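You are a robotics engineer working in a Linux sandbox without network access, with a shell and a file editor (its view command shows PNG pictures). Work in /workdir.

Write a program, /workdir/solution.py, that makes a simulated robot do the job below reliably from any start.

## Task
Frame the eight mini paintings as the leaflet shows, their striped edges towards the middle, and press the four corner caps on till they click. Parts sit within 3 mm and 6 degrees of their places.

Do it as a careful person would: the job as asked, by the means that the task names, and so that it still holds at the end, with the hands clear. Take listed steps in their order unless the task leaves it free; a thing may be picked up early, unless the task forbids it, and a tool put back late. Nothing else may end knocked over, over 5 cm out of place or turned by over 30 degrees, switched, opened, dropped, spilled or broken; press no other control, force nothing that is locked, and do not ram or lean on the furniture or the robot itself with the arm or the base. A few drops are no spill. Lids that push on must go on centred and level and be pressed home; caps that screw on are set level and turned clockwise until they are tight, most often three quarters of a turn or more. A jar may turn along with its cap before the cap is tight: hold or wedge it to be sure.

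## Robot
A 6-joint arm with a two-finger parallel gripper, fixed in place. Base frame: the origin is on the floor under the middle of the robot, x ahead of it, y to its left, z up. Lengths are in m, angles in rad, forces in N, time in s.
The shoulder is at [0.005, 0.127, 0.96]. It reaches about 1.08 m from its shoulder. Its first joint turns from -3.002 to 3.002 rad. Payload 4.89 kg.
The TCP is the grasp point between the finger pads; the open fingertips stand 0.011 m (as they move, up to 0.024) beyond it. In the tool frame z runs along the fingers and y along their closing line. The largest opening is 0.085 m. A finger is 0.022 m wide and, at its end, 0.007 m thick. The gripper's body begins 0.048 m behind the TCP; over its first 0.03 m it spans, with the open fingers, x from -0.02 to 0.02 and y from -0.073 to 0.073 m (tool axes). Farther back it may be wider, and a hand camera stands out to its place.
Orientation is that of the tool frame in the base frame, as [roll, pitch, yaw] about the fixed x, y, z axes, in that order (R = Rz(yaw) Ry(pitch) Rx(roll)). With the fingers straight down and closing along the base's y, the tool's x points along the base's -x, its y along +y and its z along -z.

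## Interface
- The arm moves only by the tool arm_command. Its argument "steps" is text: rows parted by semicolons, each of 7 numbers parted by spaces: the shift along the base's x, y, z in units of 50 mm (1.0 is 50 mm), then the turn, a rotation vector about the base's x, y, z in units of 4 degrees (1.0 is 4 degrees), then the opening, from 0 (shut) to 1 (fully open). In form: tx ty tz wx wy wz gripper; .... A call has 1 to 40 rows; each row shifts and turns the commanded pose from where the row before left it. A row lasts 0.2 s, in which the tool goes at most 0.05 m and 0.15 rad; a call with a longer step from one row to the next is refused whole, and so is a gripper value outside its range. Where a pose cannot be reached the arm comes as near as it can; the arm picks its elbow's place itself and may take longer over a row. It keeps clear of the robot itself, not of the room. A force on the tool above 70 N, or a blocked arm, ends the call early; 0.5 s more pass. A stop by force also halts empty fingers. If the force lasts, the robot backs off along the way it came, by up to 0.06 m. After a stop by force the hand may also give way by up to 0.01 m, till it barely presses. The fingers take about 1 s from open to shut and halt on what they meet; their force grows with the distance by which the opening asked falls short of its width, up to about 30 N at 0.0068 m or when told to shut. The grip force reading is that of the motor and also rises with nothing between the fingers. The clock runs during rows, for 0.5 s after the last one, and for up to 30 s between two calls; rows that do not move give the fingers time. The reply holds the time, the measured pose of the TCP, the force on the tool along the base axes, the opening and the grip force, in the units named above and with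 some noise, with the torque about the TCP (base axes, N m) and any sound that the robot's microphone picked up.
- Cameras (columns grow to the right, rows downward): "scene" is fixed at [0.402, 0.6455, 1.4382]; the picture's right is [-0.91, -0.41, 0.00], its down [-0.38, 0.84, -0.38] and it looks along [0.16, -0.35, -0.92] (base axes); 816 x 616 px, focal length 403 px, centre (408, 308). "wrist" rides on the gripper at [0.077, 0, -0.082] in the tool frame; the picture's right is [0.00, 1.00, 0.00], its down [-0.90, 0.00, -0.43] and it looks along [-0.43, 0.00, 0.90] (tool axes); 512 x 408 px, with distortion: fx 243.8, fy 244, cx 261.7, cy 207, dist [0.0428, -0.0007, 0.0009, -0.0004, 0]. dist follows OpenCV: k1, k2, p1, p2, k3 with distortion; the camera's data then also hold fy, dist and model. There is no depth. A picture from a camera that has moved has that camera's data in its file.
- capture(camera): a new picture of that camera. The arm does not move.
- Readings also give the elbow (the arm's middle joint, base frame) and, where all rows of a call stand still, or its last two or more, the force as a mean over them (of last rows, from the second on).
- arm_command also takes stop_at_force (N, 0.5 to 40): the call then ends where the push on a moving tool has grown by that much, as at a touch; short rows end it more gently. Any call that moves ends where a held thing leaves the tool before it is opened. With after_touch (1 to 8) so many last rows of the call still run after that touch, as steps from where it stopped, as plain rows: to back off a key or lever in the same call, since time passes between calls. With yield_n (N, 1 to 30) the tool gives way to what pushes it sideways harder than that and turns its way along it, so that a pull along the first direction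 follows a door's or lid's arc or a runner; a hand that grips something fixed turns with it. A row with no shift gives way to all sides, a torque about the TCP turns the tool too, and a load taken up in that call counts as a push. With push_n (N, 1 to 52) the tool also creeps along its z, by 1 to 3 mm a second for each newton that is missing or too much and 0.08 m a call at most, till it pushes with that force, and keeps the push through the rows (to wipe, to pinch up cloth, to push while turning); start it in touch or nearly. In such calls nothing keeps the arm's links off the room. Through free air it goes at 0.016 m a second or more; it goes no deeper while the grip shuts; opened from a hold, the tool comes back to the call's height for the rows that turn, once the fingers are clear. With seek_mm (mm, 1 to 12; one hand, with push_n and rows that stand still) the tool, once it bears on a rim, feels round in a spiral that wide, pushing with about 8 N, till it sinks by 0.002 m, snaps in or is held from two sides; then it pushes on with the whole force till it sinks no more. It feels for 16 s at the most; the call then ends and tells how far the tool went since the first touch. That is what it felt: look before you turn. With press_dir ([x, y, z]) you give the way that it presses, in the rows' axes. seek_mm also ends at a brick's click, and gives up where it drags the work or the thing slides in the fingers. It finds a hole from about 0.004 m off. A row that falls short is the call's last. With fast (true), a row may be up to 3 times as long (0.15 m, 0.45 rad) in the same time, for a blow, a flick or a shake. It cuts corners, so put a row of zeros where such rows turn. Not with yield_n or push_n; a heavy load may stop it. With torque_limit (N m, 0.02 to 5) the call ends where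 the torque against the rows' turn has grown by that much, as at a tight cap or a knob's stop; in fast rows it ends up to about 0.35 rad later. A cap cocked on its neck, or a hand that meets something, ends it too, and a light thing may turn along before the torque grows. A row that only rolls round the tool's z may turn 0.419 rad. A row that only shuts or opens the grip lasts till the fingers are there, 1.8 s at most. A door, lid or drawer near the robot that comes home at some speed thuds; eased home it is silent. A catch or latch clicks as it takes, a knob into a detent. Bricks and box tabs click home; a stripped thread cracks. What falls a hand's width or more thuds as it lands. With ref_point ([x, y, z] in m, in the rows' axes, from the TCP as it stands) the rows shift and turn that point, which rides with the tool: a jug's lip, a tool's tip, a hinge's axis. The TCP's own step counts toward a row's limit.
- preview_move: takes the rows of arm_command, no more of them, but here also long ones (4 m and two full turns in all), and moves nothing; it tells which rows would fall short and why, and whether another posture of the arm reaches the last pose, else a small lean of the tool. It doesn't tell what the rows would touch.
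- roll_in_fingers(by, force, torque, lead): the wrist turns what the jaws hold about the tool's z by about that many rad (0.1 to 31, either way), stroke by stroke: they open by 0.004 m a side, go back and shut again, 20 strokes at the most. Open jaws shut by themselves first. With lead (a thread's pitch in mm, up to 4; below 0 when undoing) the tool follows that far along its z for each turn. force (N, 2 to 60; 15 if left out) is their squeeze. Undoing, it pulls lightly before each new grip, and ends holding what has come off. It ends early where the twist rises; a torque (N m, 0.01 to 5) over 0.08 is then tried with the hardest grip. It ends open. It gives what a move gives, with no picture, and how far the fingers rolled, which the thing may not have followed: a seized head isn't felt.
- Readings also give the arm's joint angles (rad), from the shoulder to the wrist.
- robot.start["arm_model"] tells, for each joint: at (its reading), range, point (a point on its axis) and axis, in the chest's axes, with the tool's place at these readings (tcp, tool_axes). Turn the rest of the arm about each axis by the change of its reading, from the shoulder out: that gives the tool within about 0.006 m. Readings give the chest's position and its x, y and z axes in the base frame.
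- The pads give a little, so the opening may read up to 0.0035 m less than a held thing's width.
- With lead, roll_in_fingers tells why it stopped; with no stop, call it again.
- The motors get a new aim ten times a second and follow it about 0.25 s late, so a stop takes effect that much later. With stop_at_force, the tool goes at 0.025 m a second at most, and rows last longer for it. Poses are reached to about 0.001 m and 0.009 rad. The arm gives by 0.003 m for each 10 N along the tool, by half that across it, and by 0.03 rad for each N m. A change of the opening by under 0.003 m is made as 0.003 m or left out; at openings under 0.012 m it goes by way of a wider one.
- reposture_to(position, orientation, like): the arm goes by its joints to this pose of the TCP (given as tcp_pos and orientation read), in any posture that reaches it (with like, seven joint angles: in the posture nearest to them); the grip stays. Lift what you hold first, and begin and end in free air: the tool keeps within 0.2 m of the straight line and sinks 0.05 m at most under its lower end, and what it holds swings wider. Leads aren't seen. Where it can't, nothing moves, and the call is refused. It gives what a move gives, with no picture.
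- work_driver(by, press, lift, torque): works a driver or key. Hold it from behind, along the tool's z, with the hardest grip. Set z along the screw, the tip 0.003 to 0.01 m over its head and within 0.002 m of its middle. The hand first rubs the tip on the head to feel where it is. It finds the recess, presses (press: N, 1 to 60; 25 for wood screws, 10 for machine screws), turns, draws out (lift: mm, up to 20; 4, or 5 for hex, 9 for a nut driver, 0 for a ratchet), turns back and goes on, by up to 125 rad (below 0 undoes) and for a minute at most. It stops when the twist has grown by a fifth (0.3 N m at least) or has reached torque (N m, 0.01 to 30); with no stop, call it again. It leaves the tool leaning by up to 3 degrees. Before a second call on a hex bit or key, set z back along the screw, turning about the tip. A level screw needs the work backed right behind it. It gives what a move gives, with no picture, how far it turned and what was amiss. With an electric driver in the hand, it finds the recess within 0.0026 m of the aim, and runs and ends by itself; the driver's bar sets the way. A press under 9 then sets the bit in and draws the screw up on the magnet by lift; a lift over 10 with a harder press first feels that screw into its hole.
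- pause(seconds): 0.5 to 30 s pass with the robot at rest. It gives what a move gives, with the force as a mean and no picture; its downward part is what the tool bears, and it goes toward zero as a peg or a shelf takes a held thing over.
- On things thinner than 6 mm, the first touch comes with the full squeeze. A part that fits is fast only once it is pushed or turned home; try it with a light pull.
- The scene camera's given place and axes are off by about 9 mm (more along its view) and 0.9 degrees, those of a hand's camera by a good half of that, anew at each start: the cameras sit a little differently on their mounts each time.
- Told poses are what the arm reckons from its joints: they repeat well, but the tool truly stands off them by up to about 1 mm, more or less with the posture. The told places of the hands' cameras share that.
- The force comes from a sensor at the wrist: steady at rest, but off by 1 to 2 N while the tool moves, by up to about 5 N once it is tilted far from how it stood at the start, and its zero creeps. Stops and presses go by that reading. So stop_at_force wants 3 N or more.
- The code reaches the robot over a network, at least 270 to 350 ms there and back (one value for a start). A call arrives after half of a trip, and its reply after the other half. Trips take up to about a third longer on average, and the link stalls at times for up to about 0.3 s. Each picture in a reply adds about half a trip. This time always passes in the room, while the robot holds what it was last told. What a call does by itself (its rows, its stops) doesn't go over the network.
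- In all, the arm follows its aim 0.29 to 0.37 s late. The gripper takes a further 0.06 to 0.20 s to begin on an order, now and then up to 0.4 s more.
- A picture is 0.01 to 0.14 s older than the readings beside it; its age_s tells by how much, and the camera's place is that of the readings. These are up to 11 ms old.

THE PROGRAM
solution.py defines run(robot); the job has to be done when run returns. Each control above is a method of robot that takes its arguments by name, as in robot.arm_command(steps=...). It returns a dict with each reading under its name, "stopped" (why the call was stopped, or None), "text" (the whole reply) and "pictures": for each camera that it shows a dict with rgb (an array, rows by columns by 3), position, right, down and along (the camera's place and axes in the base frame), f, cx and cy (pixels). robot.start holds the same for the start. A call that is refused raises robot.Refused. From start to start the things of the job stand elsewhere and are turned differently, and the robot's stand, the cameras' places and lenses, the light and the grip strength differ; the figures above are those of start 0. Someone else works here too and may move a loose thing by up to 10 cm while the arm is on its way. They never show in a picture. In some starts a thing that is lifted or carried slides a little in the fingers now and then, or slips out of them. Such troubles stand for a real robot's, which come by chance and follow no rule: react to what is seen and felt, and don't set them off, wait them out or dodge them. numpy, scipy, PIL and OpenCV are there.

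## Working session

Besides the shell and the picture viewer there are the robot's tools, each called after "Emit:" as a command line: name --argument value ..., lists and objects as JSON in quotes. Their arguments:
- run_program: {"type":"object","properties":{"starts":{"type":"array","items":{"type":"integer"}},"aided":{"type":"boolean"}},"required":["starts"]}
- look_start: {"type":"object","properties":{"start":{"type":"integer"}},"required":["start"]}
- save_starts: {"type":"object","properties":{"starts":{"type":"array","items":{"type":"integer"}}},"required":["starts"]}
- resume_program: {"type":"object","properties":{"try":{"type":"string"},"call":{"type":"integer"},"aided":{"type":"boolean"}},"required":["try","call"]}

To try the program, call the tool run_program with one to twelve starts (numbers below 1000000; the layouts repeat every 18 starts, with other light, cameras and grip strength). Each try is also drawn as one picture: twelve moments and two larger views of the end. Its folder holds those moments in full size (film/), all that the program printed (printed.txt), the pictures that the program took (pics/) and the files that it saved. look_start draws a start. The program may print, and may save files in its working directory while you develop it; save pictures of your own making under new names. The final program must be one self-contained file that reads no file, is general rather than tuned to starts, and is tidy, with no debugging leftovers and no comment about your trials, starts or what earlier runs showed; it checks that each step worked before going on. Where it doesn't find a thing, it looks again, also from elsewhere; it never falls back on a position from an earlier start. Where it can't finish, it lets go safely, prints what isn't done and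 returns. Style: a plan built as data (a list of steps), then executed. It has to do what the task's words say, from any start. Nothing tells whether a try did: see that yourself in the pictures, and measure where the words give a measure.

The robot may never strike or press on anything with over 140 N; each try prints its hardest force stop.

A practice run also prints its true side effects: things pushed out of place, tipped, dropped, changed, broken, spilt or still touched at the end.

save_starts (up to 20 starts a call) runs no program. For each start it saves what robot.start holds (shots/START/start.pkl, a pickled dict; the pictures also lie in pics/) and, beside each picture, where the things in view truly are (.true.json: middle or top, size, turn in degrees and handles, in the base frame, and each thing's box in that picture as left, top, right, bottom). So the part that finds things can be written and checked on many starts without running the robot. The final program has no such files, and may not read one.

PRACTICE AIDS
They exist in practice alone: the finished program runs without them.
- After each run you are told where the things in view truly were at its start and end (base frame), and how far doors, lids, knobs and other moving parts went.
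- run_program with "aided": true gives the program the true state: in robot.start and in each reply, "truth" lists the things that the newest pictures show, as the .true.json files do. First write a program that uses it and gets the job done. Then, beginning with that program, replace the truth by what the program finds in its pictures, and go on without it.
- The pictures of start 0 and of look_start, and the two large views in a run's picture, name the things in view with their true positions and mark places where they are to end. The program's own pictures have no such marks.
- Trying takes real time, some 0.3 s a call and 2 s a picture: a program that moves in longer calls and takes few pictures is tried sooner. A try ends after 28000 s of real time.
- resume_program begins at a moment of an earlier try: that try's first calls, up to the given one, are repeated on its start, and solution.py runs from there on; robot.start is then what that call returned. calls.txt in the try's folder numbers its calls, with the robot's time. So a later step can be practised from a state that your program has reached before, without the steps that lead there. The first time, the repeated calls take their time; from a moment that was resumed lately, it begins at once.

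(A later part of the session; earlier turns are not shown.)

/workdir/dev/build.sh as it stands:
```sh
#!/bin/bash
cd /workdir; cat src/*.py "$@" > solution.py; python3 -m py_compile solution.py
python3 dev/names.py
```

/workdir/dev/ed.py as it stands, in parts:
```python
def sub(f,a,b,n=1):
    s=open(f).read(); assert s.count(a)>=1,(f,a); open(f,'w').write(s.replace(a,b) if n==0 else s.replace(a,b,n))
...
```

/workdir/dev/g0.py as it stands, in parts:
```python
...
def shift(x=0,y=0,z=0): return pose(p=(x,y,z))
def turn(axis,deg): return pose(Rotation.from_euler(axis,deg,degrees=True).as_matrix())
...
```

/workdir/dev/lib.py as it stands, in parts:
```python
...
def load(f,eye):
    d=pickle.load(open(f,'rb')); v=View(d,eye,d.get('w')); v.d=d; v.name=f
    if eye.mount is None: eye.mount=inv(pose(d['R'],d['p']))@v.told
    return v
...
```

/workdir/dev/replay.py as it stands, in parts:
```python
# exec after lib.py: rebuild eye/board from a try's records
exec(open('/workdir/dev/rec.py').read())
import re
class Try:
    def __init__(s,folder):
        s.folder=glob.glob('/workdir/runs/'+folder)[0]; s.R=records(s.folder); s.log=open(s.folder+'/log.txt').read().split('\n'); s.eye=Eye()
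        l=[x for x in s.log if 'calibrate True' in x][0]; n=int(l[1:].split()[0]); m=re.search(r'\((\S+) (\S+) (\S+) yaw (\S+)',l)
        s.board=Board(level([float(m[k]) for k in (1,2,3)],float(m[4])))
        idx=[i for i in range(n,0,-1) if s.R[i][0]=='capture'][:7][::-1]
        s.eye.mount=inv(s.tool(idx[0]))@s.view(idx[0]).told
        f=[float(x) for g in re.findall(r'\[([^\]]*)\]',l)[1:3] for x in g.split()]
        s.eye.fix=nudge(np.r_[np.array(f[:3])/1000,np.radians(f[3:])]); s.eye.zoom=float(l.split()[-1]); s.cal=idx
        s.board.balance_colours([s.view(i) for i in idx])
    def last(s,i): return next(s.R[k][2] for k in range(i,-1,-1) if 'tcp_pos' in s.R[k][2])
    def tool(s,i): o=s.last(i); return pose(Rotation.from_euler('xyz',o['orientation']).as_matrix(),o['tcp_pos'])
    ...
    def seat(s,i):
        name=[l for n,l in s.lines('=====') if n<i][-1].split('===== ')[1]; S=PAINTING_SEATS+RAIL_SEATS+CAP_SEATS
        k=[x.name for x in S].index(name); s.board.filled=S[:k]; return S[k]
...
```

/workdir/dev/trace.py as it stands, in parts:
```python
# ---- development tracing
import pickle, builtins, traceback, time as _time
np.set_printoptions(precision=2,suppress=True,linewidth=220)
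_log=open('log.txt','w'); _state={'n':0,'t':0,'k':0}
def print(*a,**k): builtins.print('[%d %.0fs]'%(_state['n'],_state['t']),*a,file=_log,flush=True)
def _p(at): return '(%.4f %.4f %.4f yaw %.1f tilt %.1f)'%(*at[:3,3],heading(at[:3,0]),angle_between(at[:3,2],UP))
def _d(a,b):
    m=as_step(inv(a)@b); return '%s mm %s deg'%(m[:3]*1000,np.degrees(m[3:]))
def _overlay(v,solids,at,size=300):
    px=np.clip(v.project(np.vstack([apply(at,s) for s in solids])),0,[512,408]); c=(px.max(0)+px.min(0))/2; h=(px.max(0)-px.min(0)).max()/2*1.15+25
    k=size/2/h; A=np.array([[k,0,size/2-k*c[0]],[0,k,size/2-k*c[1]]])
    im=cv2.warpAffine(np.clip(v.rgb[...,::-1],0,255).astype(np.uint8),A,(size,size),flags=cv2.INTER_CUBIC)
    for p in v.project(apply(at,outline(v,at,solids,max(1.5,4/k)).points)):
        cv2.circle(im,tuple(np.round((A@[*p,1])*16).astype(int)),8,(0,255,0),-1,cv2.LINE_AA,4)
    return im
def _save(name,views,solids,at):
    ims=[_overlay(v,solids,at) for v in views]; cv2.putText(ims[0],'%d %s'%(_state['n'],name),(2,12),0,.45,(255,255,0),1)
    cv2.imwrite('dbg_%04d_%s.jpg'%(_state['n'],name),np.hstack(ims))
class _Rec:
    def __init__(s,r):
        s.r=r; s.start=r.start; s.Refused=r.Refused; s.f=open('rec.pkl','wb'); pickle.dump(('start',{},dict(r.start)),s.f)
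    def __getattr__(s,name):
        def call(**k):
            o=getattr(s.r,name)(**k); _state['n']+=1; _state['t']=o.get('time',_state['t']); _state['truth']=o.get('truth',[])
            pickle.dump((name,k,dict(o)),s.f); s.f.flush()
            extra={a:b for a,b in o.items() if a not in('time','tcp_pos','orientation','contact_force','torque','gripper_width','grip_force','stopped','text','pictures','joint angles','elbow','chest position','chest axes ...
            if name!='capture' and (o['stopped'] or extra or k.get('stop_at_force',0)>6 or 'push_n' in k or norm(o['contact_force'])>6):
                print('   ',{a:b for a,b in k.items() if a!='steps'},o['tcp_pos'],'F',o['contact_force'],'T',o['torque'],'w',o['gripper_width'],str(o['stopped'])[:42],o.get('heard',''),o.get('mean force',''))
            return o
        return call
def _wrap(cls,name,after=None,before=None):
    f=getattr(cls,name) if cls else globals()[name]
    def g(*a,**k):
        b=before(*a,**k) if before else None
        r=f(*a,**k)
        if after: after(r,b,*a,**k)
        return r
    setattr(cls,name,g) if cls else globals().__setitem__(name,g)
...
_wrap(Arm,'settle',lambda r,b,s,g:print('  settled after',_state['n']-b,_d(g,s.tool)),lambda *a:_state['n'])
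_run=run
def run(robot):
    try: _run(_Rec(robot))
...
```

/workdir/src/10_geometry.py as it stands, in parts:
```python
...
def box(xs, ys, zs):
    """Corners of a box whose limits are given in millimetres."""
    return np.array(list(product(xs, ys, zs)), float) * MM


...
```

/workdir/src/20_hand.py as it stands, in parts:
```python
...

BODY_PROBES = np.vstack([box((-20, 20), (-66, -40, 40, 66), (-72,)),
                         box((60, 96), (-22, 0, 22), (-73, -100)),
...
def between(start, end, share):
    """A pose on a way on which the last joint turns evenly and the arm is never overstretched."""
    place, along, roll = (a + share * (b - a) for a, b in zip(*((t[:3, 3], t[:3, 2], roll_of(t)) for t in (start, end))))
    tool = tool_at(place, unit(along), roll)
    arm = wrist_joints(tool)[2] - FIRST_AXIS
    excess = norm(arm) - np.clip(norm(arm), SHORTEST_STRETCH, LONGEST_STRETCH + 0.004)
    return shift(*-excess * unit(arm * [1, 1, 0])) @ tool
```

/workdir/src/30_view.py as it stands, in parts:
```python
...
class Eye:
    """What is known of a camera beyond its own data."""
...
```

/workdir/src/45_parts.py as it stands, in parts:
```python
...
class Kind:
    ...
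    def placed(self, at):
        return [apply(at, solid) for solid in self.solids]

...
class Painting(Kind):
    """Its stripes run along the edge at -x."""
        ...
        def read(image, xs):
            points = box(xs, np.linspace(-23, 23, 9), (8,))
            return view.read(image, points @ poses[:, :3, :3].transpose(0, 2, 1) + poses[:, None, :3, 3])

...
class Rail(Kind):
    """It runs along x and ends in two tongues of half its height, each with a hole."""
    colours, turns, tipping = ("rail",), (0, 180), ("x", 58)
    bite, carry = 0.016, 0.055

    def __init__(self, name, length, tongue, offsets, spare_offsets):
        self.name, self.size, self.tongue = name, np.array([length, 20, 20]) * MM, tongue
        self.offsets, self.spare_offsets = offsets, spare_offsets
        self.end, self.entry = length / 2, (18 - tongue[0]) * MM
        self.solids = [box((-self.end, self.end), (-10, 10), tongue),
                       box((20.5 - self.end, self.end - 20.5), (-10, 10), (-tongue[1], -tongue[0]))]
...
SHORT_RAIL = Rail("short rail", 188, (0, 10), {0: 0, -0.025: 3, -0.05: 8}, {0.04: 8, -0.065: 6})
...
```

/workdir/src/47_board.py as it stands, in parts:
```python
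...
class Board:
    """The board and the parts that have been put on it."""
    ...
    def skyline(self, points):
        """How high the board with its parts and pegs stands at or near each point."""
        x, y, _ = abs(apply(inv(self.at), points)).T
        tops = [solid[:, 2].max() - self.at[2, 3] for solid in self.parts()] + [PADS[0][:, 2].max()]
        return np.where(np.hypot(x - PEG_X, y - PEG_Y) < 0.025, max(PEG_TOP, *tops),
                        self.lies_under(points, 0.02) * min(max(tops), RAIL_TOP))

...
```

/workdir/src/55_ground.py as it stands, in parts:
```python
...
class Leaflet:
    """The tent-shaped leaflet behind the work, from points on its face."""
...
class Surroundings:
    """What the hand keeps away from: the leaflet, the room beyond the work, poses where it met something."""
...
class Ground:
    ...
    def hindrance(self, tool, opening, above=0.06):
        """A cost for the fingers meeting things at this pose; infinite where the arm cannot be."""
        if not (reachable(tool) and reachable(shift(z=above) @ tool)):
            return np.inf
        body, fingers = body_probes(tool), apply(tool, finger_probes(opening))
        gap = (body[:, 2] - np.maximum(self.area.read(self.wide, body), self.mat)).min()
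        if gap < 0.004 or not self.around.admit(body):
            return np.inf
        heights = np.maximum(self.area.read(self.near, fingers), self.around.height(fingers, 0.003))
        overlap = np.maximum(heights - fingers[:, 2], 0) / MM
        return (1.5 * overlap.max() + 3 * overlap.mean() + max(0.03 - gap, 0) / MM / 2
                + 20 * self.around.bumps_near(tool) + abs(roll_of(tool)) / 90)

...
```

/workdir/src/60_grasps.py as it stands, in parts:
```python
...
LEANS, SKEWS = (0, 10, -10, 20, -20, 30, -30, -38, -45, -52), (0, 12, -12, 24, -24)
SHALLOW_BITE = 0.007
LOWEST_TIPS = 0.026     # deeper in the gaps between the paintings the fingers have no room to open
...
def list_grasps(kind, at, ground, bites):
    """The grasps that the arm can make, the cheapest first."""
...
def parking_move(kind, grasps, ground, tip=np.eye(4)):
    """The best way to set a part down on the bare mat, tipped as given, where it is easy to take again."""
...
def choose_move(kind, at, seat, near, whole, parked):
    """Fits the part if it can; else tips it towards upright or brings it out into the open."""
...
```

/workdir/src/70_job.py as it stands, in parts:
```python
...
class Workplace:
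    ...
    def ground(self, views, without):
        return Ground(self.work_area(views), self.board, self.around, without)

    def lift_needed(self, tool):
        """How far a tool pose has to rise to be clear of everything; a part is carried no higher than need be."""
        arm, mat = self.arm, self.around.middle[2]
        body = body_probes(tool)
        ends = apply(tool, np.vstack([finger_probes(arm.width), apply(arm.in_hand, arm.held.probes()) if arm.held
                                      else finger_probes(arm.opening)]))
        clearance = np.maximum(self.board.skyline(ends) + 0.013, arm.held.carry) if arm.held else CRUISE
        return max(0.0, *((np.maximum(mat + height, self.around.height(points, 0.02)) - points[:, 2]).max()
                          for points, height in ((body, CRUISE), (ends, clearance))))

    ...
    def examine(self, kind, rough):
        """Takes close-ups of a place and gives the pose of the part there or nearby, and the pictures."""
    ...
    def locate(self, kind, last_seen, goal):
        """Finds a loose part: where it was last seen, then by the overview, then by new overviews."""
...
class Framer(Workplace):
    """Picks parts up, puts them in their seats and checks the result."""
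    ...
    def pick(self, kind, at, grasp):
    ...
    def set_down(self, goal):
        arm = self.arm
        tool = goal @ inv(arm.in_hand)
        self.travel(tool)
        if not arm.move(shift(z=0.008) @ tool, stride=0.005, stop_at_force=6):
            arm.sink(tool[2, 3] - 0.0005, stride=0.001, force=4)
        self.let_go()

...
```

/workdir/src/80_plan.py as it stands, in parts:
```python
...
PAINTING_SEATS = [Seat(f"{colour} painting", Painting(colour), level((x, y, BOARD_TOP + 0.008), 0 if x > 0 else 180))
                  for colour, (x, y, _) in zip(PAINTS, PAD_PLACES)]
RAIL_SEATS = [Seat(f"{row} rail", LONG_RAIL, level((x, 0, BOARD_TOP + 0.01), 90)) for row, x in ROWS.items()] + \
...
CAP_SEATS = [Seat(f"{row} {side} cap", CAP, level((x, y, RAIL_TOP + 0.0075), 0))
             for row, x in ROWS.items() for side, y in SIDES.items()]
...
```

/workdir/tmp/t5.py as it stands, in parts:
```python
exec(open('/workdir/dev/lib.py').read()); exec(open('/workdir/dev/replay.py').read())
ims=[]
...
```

```bash
cd /workdir && sed -n 1,22p runs/019_start47/log.txt | cut -c1-190; grep -c "     {}" runs/019_start47/log.txt; for s in 44 45; do grep -v "     {" runs/019_start$s/log.txt | grep -E "INJ|measure|=====|met some" | grep -A2 INJ | grep -vE "^--|=====" | cut -c1-140; done
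```

```text
[18 37s] calibrate True (0.5970 0.3407 0.7489 yaw 2.6 tilt 0.0) [-4.46 -2.81 -6.92] mm [-0.27 -0.15  0.  ] deg 0.9994450819336242
[22 53s] leaflet ('(0.8309 -0.1221 0.0000 yaw -8.4 tilt 0.0)', np.float64(1.712256495714247), np.float64(0.15785184705464467), array([0.36, 0.78]))
[22 53s] survey
[42 85s]   board [ 0.29 -0.05  0.  ] mm [0.   0.   0.37] deg share 0.98 10
[42 85s] ===== blue painting
[42 85s]  examine blue painting (0.5840 -0.0540 0.7589 yaw 0.0 tilt 0.0)
[48 94s]   measure blue painting (0.5762 -0.0497 0.7552 yaw -21.9 tilt 14.7) share 0.82 TRUE-est [-0.2   0.67  0.78] yaw -1.1 tilt 15
[48 94s]   move final True cost 0.1/0.3 lean 0 tcp [ 0.   0.  15.6] slack 16 roll -5/24 tooltilt 15/0 goal (0.6252 0.4412 0.7749 yaw 3.0 tilt 0.0) cpu 0.2
[53 107s]   picked; precheck 0.4 mm share 0.84 w 0.0507
[54 111s]   INJECT drop at [ -8.37 -85.65]
[56 115s]     {} [0.6169, 0.3575, 0.8184] F [-0.2, -0.6, 0.3] T [0.06, -0.04, -0.02] w 0.0 stopped in row 1: the force on the tool pa  [-1.08, 2.31, 3.31]
[56 115s] Trying the blue painting again: it slipped (injected).
[56 115s]  examine blue painting (0.6174 0.3583 0.8029 yaw 0.9 tilt 3.0)
[57 117s]     {} [0.638, 0.4568, 0.8538] F [0.2, -0.5, 0.3] T [0.06, 0.01, -0.01] w 0.0851 None  
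[59 120s]     {} [0.6965, 0.3318, 0.8545] F [-0.5, -0.3, 0.0] T [0.03, -0.08, 0.0] w 0.0851 None  
[61 122s]     {} [0.5975, 0.3736, 0.8453] F [-0.3, -0.6, -0.1] T [0.09, -0.06, 0.0] w 0.0851 None  
[62 122s]   board [ 0.88 -0.69  0.  ] mm [ 0.    0.   -0.94] deg share 0.43 3
[63 126s]     {} [0.6597, 0.341, 0.8671] F [-0.1, -0.6, -0.4] T [0.06, -0.03, 0.0] w 0.0851 None  
[64 126s]   board [ 0.96 -1.26  0.  ] mm [ 0.  0. -1.] deg share 0.46 1
[64 126s]   board [ 0.97 -1.33  0.  ] mm [ 0.    0.   -1.02] deg share 0.46 1
[64 126s]   board [-0.81 -7.83  0.  ] mm [ 0.    0.   -0.05] deg share 0.52 1
[64 126s]   board [ 0.85 -8.36  0.  ] mm [ 0.    0.   -1.02] deg share 1.13 1
380
[54 117s]   INJECT drop at [ -3.27 -14.15]
[62 133s]   measure blue painting (0.6152 0.3902 0.7804 yaw -0.6 tilt 14.0) share 0.86 TRUE-est [-0.24 -0.24  0.61] yaw -0.4 tilt 14
[133 271s]   INJECT drop at [-29.96 152.35]
[141 283s]   measure green painting (0.5811 0.4436 0.7830 yaw 37.2 tilt 20.1) share 0.76 TRUE-est [-1.05  0.4   0.98] yaw -0.2 tilt 23
[169 344s]   INJECT drop at [ 5.45 -7.27]
[185 367s]   measure yellow painting (0.6243 0.1875 0.7820 yaw -1.2 tilt 12.3) share 0.90 TRUE-est [-0.31  0.53 -0.02] yaw -0.8 tilt 12
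[213 424s]   INJECT drop at [ 14.58 -97.92]
[221 436s]   measure purple painting (0.5626 0.3125 0.7861 yaw 152.4 tilt 22.2) share 0.72 TRUE-est [ 0.39  0.54 -1.13] yaw 0.6 tilt 25
[250 510s]   INJECT drop at [-7.74 28.23]
[258 526s]   measure pink painting (0.5202 0.3534 0.7846 yaw -159.1 tilt 19.6) share 0.86 TRUE-est [-0.2   0.59  0.36] yaw 2.1 tilt 20
[425 869s]   INJECT drop at [94.62 63.68]
[433 882s]   measure short rail (0.6742 0.5179 0.7626 yaw 34.5 tilt 3.6) share 0.94 TRUE-est [-0.16  0.1   0.37] yaw 0.5 tilt 4
[437 896s] Trying the left rail again: the fingers met something above it.
[535 1094s]   INJECT drop at [ 0.27 57.05]
[543 1106s]   measure corner cap (0.6671 0.5119 0.7560 yaw 0.0 tilt 0.0) share 0.92 TRUE-est [-0.05  0.1   0.01] yaw -29.0 tilt 0
[581 1185s]   INJECT drop at [ -0.14 -25.09]
[589 1197s]   measure corner cap (0.6654 0.1299 0.7557 yaw 0.0 tilt 0.0) share 0.76 
[628 1285s]   INJECT drop at [11.73 74.02]
[636 1297s]   measure corner cap (0.5106 0.5301 0.7559 yaw 0.0 tilt 0.0) share 0.93 TRUE-est [-0.63 -0.06  0.13] yaw -17.0 tilt 0
[672 1374s]   INJECT drop at [  8.59 -91.75]
[680 1386s]   measure corner cap (0.5068 0.0633 0.7559 yaw 0.0 tilt 0.0) share 0.92 TRUE-est [0.16 0.68 0.07] yaw 14.0 tilt 0
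[54 114s]   INJECT drop at [ -6.17 -17.71]
[62 129s]   measure blue painting (0.7203 0.4029 0.7808 yaw 0.3 tilt 13.8) share 0.86 TRUE-est [-0.29  0.08  0.16] yaw -0.3 tilt 14
[91 187s]   INJECT drop at [-0.45 42.25]
[99 200s]   measure teal painting (0.7265 0.3890 0.7897 yaw -8.9 tilt 11.3) share 0.86 TRUE-est [-0.51 -0.02  0.25] yaw -1.1 tilt 11
[128 259s]   INJECT drop at [-17.87  52.82]
[136 271s]   measure green painting (0.6935 0.3231 0.7866 yaw 1.1 tilt 19.3) share 0.78 TRUE-est [-0.49 -0.12  0.42] yaw 3.9 tilt 20
[166 333s]   INJECT drop at [  2.28 -11.06]
[174 348s]   measure yellow painting (0.7160 0.2098 0.7824 yaw -4.2 tilt 13.0) share 0.83 TRUE-est [-1.03  0.21  0.57] yaw 1.2 tilt 13
[204 405s]   INJECT drop at [  3.01 -11.  ]
[212 417s]   measure purple painting (0.6551 0.4047 0.7809 yaw 178.6 tilt 13.9) share 0.89 TRUE-est [-0.07  0.3   0.15] yaw -0.6 tilt 14
[241 477s]   INJECT drop at [-3.29 11.26]
[249 490s]   measure pink painting (0.6548 0.3634 0.7809 yaw -171.1 tilt 13.8) share 0.87 TRUE-est [-0.77  0.6   0.14] yaw -0.9 tilt 14
[377 746s]   INJECT drop at [105.05  -1.29]
[385 760s]   measure long rail (0.8775 0.3187 0.7589 yaw -89.8 tilt 0.0) share 0.88 TRUE-est [-0.52  0.34  0.11] yaw -0.2 tilt 0
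[418 836s]   INJECT drop at [137.19 -65.44]
[426 851s]   measure long rail (0.7474 0.2541 0.7890 yaw -91.6 tilt 18.4) share 0.56 TRUE-est [ 0.55 -0.09  3.97] yaw -0.4 tilt 17
[426 851s]   measure long rail (0.7478 0.2538 0.7930 yaw -91.8 tilt 16.8) share 0.86 TRUE-est [ 0.21  0.2  -0.05] yaw -0.2 tilt 17
[467 959s]   INJECT drop at [ 4.81 28.19]
[475 973s]   measure short rail (0.6887 0.4980 0.7586 yaw 4.0 tilt 0.0) share 0.80 TRUE-est [-0.72  0.03  0.36] yaw 0.0 tilt 0
[479 987s] Trying the left rail again: the fingers met something above it.
[517 1076s]   INJECT drop at [ 53.76 -14.16]
[531 1097s]   measure short rail (0.7216 0.1077 0.7593 yaw -18.6 tilt 179.7) share 0.76 TRUE-est [-0.57  0.27 -0.28] yaw -0.4 tilt 180
[548 1142s]   measure short rail (0.7442 -0.0288 0.7591 yaw 0.0 tilt 179.7) share 0.78 TRUE-est [-0.23 -0.17 -0.1 ] yaw -0.0 tilt 180
```

```bash
cd /workdir && python3 - <<'EOF'
exec(open('dev/ed.py').read())
f='dev/trace.py'
sub(f,"s.f=open('rec.pkl','wb'); pickle.dump(('start',{},dict(r.start)),s.f)","s.f=open('rec.pkl','wb'); pickle.dump(('start',{},_slim(r.start)),s.f)")
sub(f,"pickle.dump((name,k,dict(o)),s.f)","pickle.dump((name,k,_slim(o)),s.f)")
sub(f,"class _Rec:","""def _slim(o):
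    o=dict(o); P={}
    for c,d in (o.get('pictures') or {}).items():
        P[c]={a:b for a,b in d.items() if a!='rgb'}; P[c]['file']='im_%04d_%s.webp'%(_state['n'],c)
        cv2.imwrite(P[c]['file'].replace('webp','png'),np.asarray(d['rgb'])[...,::-1],[cv2.IMWRITE_PNG_COMPRESSION,1])
    o['pictures']=P; return o
class _Rec:""")
sub(f,"(o['stopped'] or extra or","(o['stopped'] or o.get('heard') or")
sub(f,"_run=run\n","""def _dump(s,*a):
    pickle.dump((_state['n'],vars(s.arm.eye),s.board.at,[x.name for x in s.board.filled],s.around.middle,s.around.leaflet and vars(s.around.leaflet)),_sf); _sf.flush()
_sf=open('states.pkl','wb')
for _n in ('examine','survey','sits','check_load'): _wrap(Workplace if hasattr(Workplace,_n) else Framer,_n,None,_dump)
_run=run
""")
sub(f,".webp'",".png'"); sub(f,".replace('webp','png')","")
open('dev/rec.py','w').write('''import pickle
class Pic(dict):
    def __missing__(s,k):
        if k!='rgb': raise KeyError(k)
        return np.ascontiguousarray(cv2.imread(s['folder']+'/'+s['file'])[...,::-1])
def _all(name):
    f=open(name,'rb'); out=[]
    while True:
        try: out.append(pickle.load(f))
        except EOFError: return out
def records(folder):
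    out=_all(folder+'/rec.pkl')
    for _,_,o in out: o['pictures']={c:Pic(d,folder=folder) for c,d in o['pictures'].items()}
    return out
''')
between('dev/replay.py',"        l=[x for x in s.log","    def last(","""        s.states=_all(s.folder+'/states.pkl'); s.eye=Eye(**s.states[0][1]); s.at(0)
    def at(s,i):
        n,e,B,names,mid,leaf=([x for x in s.states if x[0]<=i] or s.states[:1])[-1]
        s.board=Board(B); s.board.filled=[x for x in PAINTING_SEATS+RAIL_SEATS+CAP_SEATS if x.name in names]
        L=None
        if leaf: L=Leaflet.__new__(Leaflet); vars(L).update(leaf)
        s.around=Surroundings(mid,L); return s.board
""")
# geometry of the gripper body, tipping angle, headroom
sub('src/20_hand.py','box((-20, 20), (-66, -40, 40, 66), (-72,))','box((-20, 20), (-73, -40, 40, 73), (-48, -78))')
sub('src/45_parts.py','("x", 58)','("x", 52)')
sub('src/55_ground.py','if gap < 0.004 or','if gap < 0.002 or')
sub('src/70_job.py','self.board.skyline(ends) + 0.013','self.board.skyline(ends) + 0.018')
sub('src/60_grasps.py','SHALLOW_BITE = 0.007','SHALLOW_BITE = 0.0065')
EOF
cat > dev/tiptest.py <<'EOF'

def _tip(s):
    for kind in (Painting('orange'),):
        for t in [t for t in s.robot.start['truth'] if t['name']=='mini painting'][7:]:
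            print('orange',t['centre']); s.examine(kind,shift(*t['centre']))
    kind=SHORT_RAIL; last=None; parked=False; seat=RAIL_SEATS[2]
    for k in range(7):
        try:
            last,views=s.locate(kind,last,s.board.at@seat.at)
            itself=kind.placed(last); near,whole=s.ground(views,itself),s.ground(s.overview,s.taken+itself)
            move=choose_move(kind,last,s.board.at@seat.at,near,whole,parked)
            if move.final:
                gs=list_grasps(kind,last,near,(SHALLOW_BITE,)); ax,an=kind.tipping
                move=parking_move(kind,gs,whole,turn(ax,an*(1 if k%2 else -1)))
            s.pick(kind,last,move.grasp); s.set_down(move.goal); last=move.goal; parked=True
        except Trouble as e: print('Trying',e)
def build_plan(): return [('a',Framer.find_board,()),('b',Framer.find_leaflet,()),('c',Framer.survey,()),('d',_tip,())]
EOF
dev/build.sh dev/trace.py dev/tiptest.py
```

```text
unused ['ro', 'extra']
```

Emit:
run_program --starts '[48,47]' --aided true

```text
start 48: the program ran to its end; ended at 563 s after 255 calls; force stops 0; side effects: mo long0 on the floor; picture: runs/020_start48/film.png
truly, at the start (base frame, m): backing board middle [0.633, 0.178, 0.772], turned -91.0 degrees; mini painting middle [0.567, -0.065, 0.757], turned -1.0 degrees; mini painting middle [0.645, 0.573, 0.757], turned 46.0 degrees; mini painting middle [0.564, 0.449, 0.757], turned 152.0 degrees; mini painting middle [0.591, -0.162, 0.757], turned -68.0 degrees; mini painting middle [0.652, -0.067, 0.757], turned 89.0 degrees; mini painting middle [0.759, 0.512, 0.757], turned -88.0 degrees; mini painting middle [0.756, -0.183, 0.757], turned -3.0 degrees; mini painting middle [0.542, 0.588, 0.755], turned 31.0 degrees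; long frame rail middle [0.776, 0.26, 0.759], turned -95.0 degrees; short frame rail middle [0.845, 0.49, 0.759], turned 101.0 degrees; long frame rail middle [0.822, 0.174, 0.759], turned -91.0 degrees; short frame rail middle [0.805, -0.121, 0.759], turned -91.0 degrees; corner cap middle [0.499, 0.528, 0.747], turned 16.0 degrees; corner cap middle [0.652, 0.364, 0.756], turned -151.0 degrees; corner cap middle [0.859, -0.136, 0.747], turned 60.0 degrees
truly, at the end (base frame, m): backing board middle [0.633, 0.178, 0.772], turned -91.0 degrees; mini painting middle [0.567, -0.065, 0.757], turned -1.0 degrees; mini painting middle [0.645, 0.573, 0.757], turned 46.0 degrees; mini painting middle [0.562, 0.451, 0.757], turned 149.0 degrees; mini painting middle [0.591, -0.162, 0.757], turned -68.0 degrees; mini painting middle [0.652, -0.067, 0.757], turned 89.0 degrees; mini painting middle [0.759, 0.512, 0.757], turned -88.0 degrees; mini painting middle [0.756, -0.183, 0.757], turned -3.0 degrees; mini painting middle [0.542, 0.589, 0.755], turned 32.0 degrees; long frame rail middle [0.057, 0.299, 0.01], turned -4.0 degrees; short frame rail middle [0.643, 0.412, 0.759], turned -160.0 degrees; long frame rail middle [0.822, 0.174, 0.759], turned -91.0 degrees; short frame rail middle [0.805, -0.121, 0.759], turned -91.0 degrees; corner cap middle [0.499, 0.528, 0.747], turned 16.0 degrees; corner cap middle [0.652, 0.364, 0.756], turned -151.0 degrees; corner cap middle [0.719, -0.025, 0.756], turned -43.0 degrees

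start 47: the program ran to its end; ended at 678 s after 352 calls; force stops 0; side effects: none; picture: runs/020_start47/film.png
truly, at the start (base frame, m): backing board middle [0.597, 0.341, 0.772], turned 93.0 degrees; mini painting middle [0.576, -0.049, 0.756], turned -113.0 degrees; mini painting middle [0.828, 0.658, 0.757], turned -161.0 degrees; mini painting middle [0.72, 0.698, 0.757], turned 19.0 degrees; mini painting middle [0.655, 0.104, 0.757], turned 90.0 degrees; mini painting middle [0.558, 0.107, 0.757], turned -82.0 degrees; mini painting middle [0.513, 0.668, 0.755], turned -172.0 degrees; mini painting middle [0.751, 0.015, 0.757], turned 23.0 degrees; mini painting middle [0.656, 0.59, 0.757], turned 172.0 degrees; long frame rail middle [0.767, 0.365, 0.759], turned -90.0 degrees; short frame rail middle [0.703, 0.803, 0.75], turned -2.0 degrees; long frame rail middle [0.819, 0.365, 0.759], turned -90.0 degrees; short frame rail middle [0.81, 0.07, 0.759], turned -90.0 degrees; corner cap middle [0.704, 0.53, 0.756], turned 179.0 degrees; corner cap middle [0.619, 0.722, 0.756], turned 85.0 degrees; corner cap middle [0.769, 0.163, 0.756], turned 75.0 degrees
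truly, at the end (base frame, m): backing board middle [0.597, 0.341, 0.772], turned 93.0 degrees; mini painting middle [0.576, -0.05, 0.756], turned -113.0 degrees; mini painting middle [0.828, 0.658, 0.757], turned -161.0 degrees; mini painting middle [0.72, 0.698, 0.757], turned 19.0 degrees; mini painting middle [0.657, 0.101, 0.757], turned 90.0 degrees; mini painting middle [0.558, 0.107, 0.757], turned -82.0 degrees; mini painting middle [0.513, 0.668, 0.755], turned -172.0 degrees; mini painting middle [0.751, 0.015, 0.757], turned 23.0 degrees; mini painting middle [0.656, 0.59, 0.757], turned 172.0 degrees; long frame rail middle [0.597, 0.546, 0.777], turned -81.0 degrees; short frame rail middle [0.619, 0.058, 0.759], turned 1.0 degrees; long frame rail middle [0.819, 0.365, 0.759], turned -90.0 degrees; short frame rail middle [0.81, 0.07, 0.759], turned -90.0 degrees; corner cap middle [0.704, 0.53, 0.756], turned 179.0 degrees; corner cap middle [0.619, 0.722, 0.756], turned 85.0 degrees; corner cap middle [0.769, 0.163, 0.756], turned 75.0 degrees
```

```bash
cd /workdir; ls; ls runs | tail -20; wc -l src/*.py; cat dev/tiptest.py; cat dev/build.sh
```

```text
__pycache__
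data
dev
pics
runs
shots
solution.py
src
start0
tmp
013_start42
013_start43
014_start42
015_start43
016_start42
017_start44
017_start45
017_start46
017_start47
017_start48
017_start49
018_start10
019_start44
019_start45
019_start46
019_start47
019_start48
019_start49
020_start47
020_start48
   90 src/10_geometry.py
   83 src/20_hand.py
  266 src/30_view.py
   61 src/35_map.py
  232 src/45_parts.py
  154 src/47_board.py
   87 src/50_arm.py
  111 src/55_ground.py
  142 src/60_grasps.py
  395 src/70_job.py
   37 src/80_plan.py
 1658 total

def _tip(s):
    for kind in (Painting('orange'),):
        for t in [t for t in s.robot.start['truth'] if t['name']=='mini painting'][7:]:
            print('orange',t['centre']); s.examine(kind,shift(*t['centre']))
    kind=SHORT_RAIL; last=None; parked=False; seat=RAIL_SEATS[2]
    for k in range(7):
        try:
            last,views=s.locate(kind,last,s.board.at@seat.at)
            itself=kind.placed(last); near,whole=s.ground(views,itself),s.ground(s.overview,s.taken+itself)
            move=choose_move(kind,last,s.board.at@seat.at,near,whole,parked)
            if move.final:
                gs=list_grasps(kind,last,near,(SHALLOW_BITE,)); ax,an=kind.tipping
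                move=parking_move(kind,gs,whole,turn(ax,an*(1 if k%2 else -1)))
            s.pick(kind,last,move.grasp); s.set_down(move.goal); last=move.goal; parked=True
        except Trouble as e: print('Trying',e)
def build_plan(): return [('a',Framer.find_board,()),('b',Framer.find_leaflet,()),('c',Framer.survey,()),('d',_tip,())]
#!/bin/bash
cd /workdir; cat src/*.py "$@" > solution.py; python3 -m py_compile solution.py
python3 dev/names.py
```

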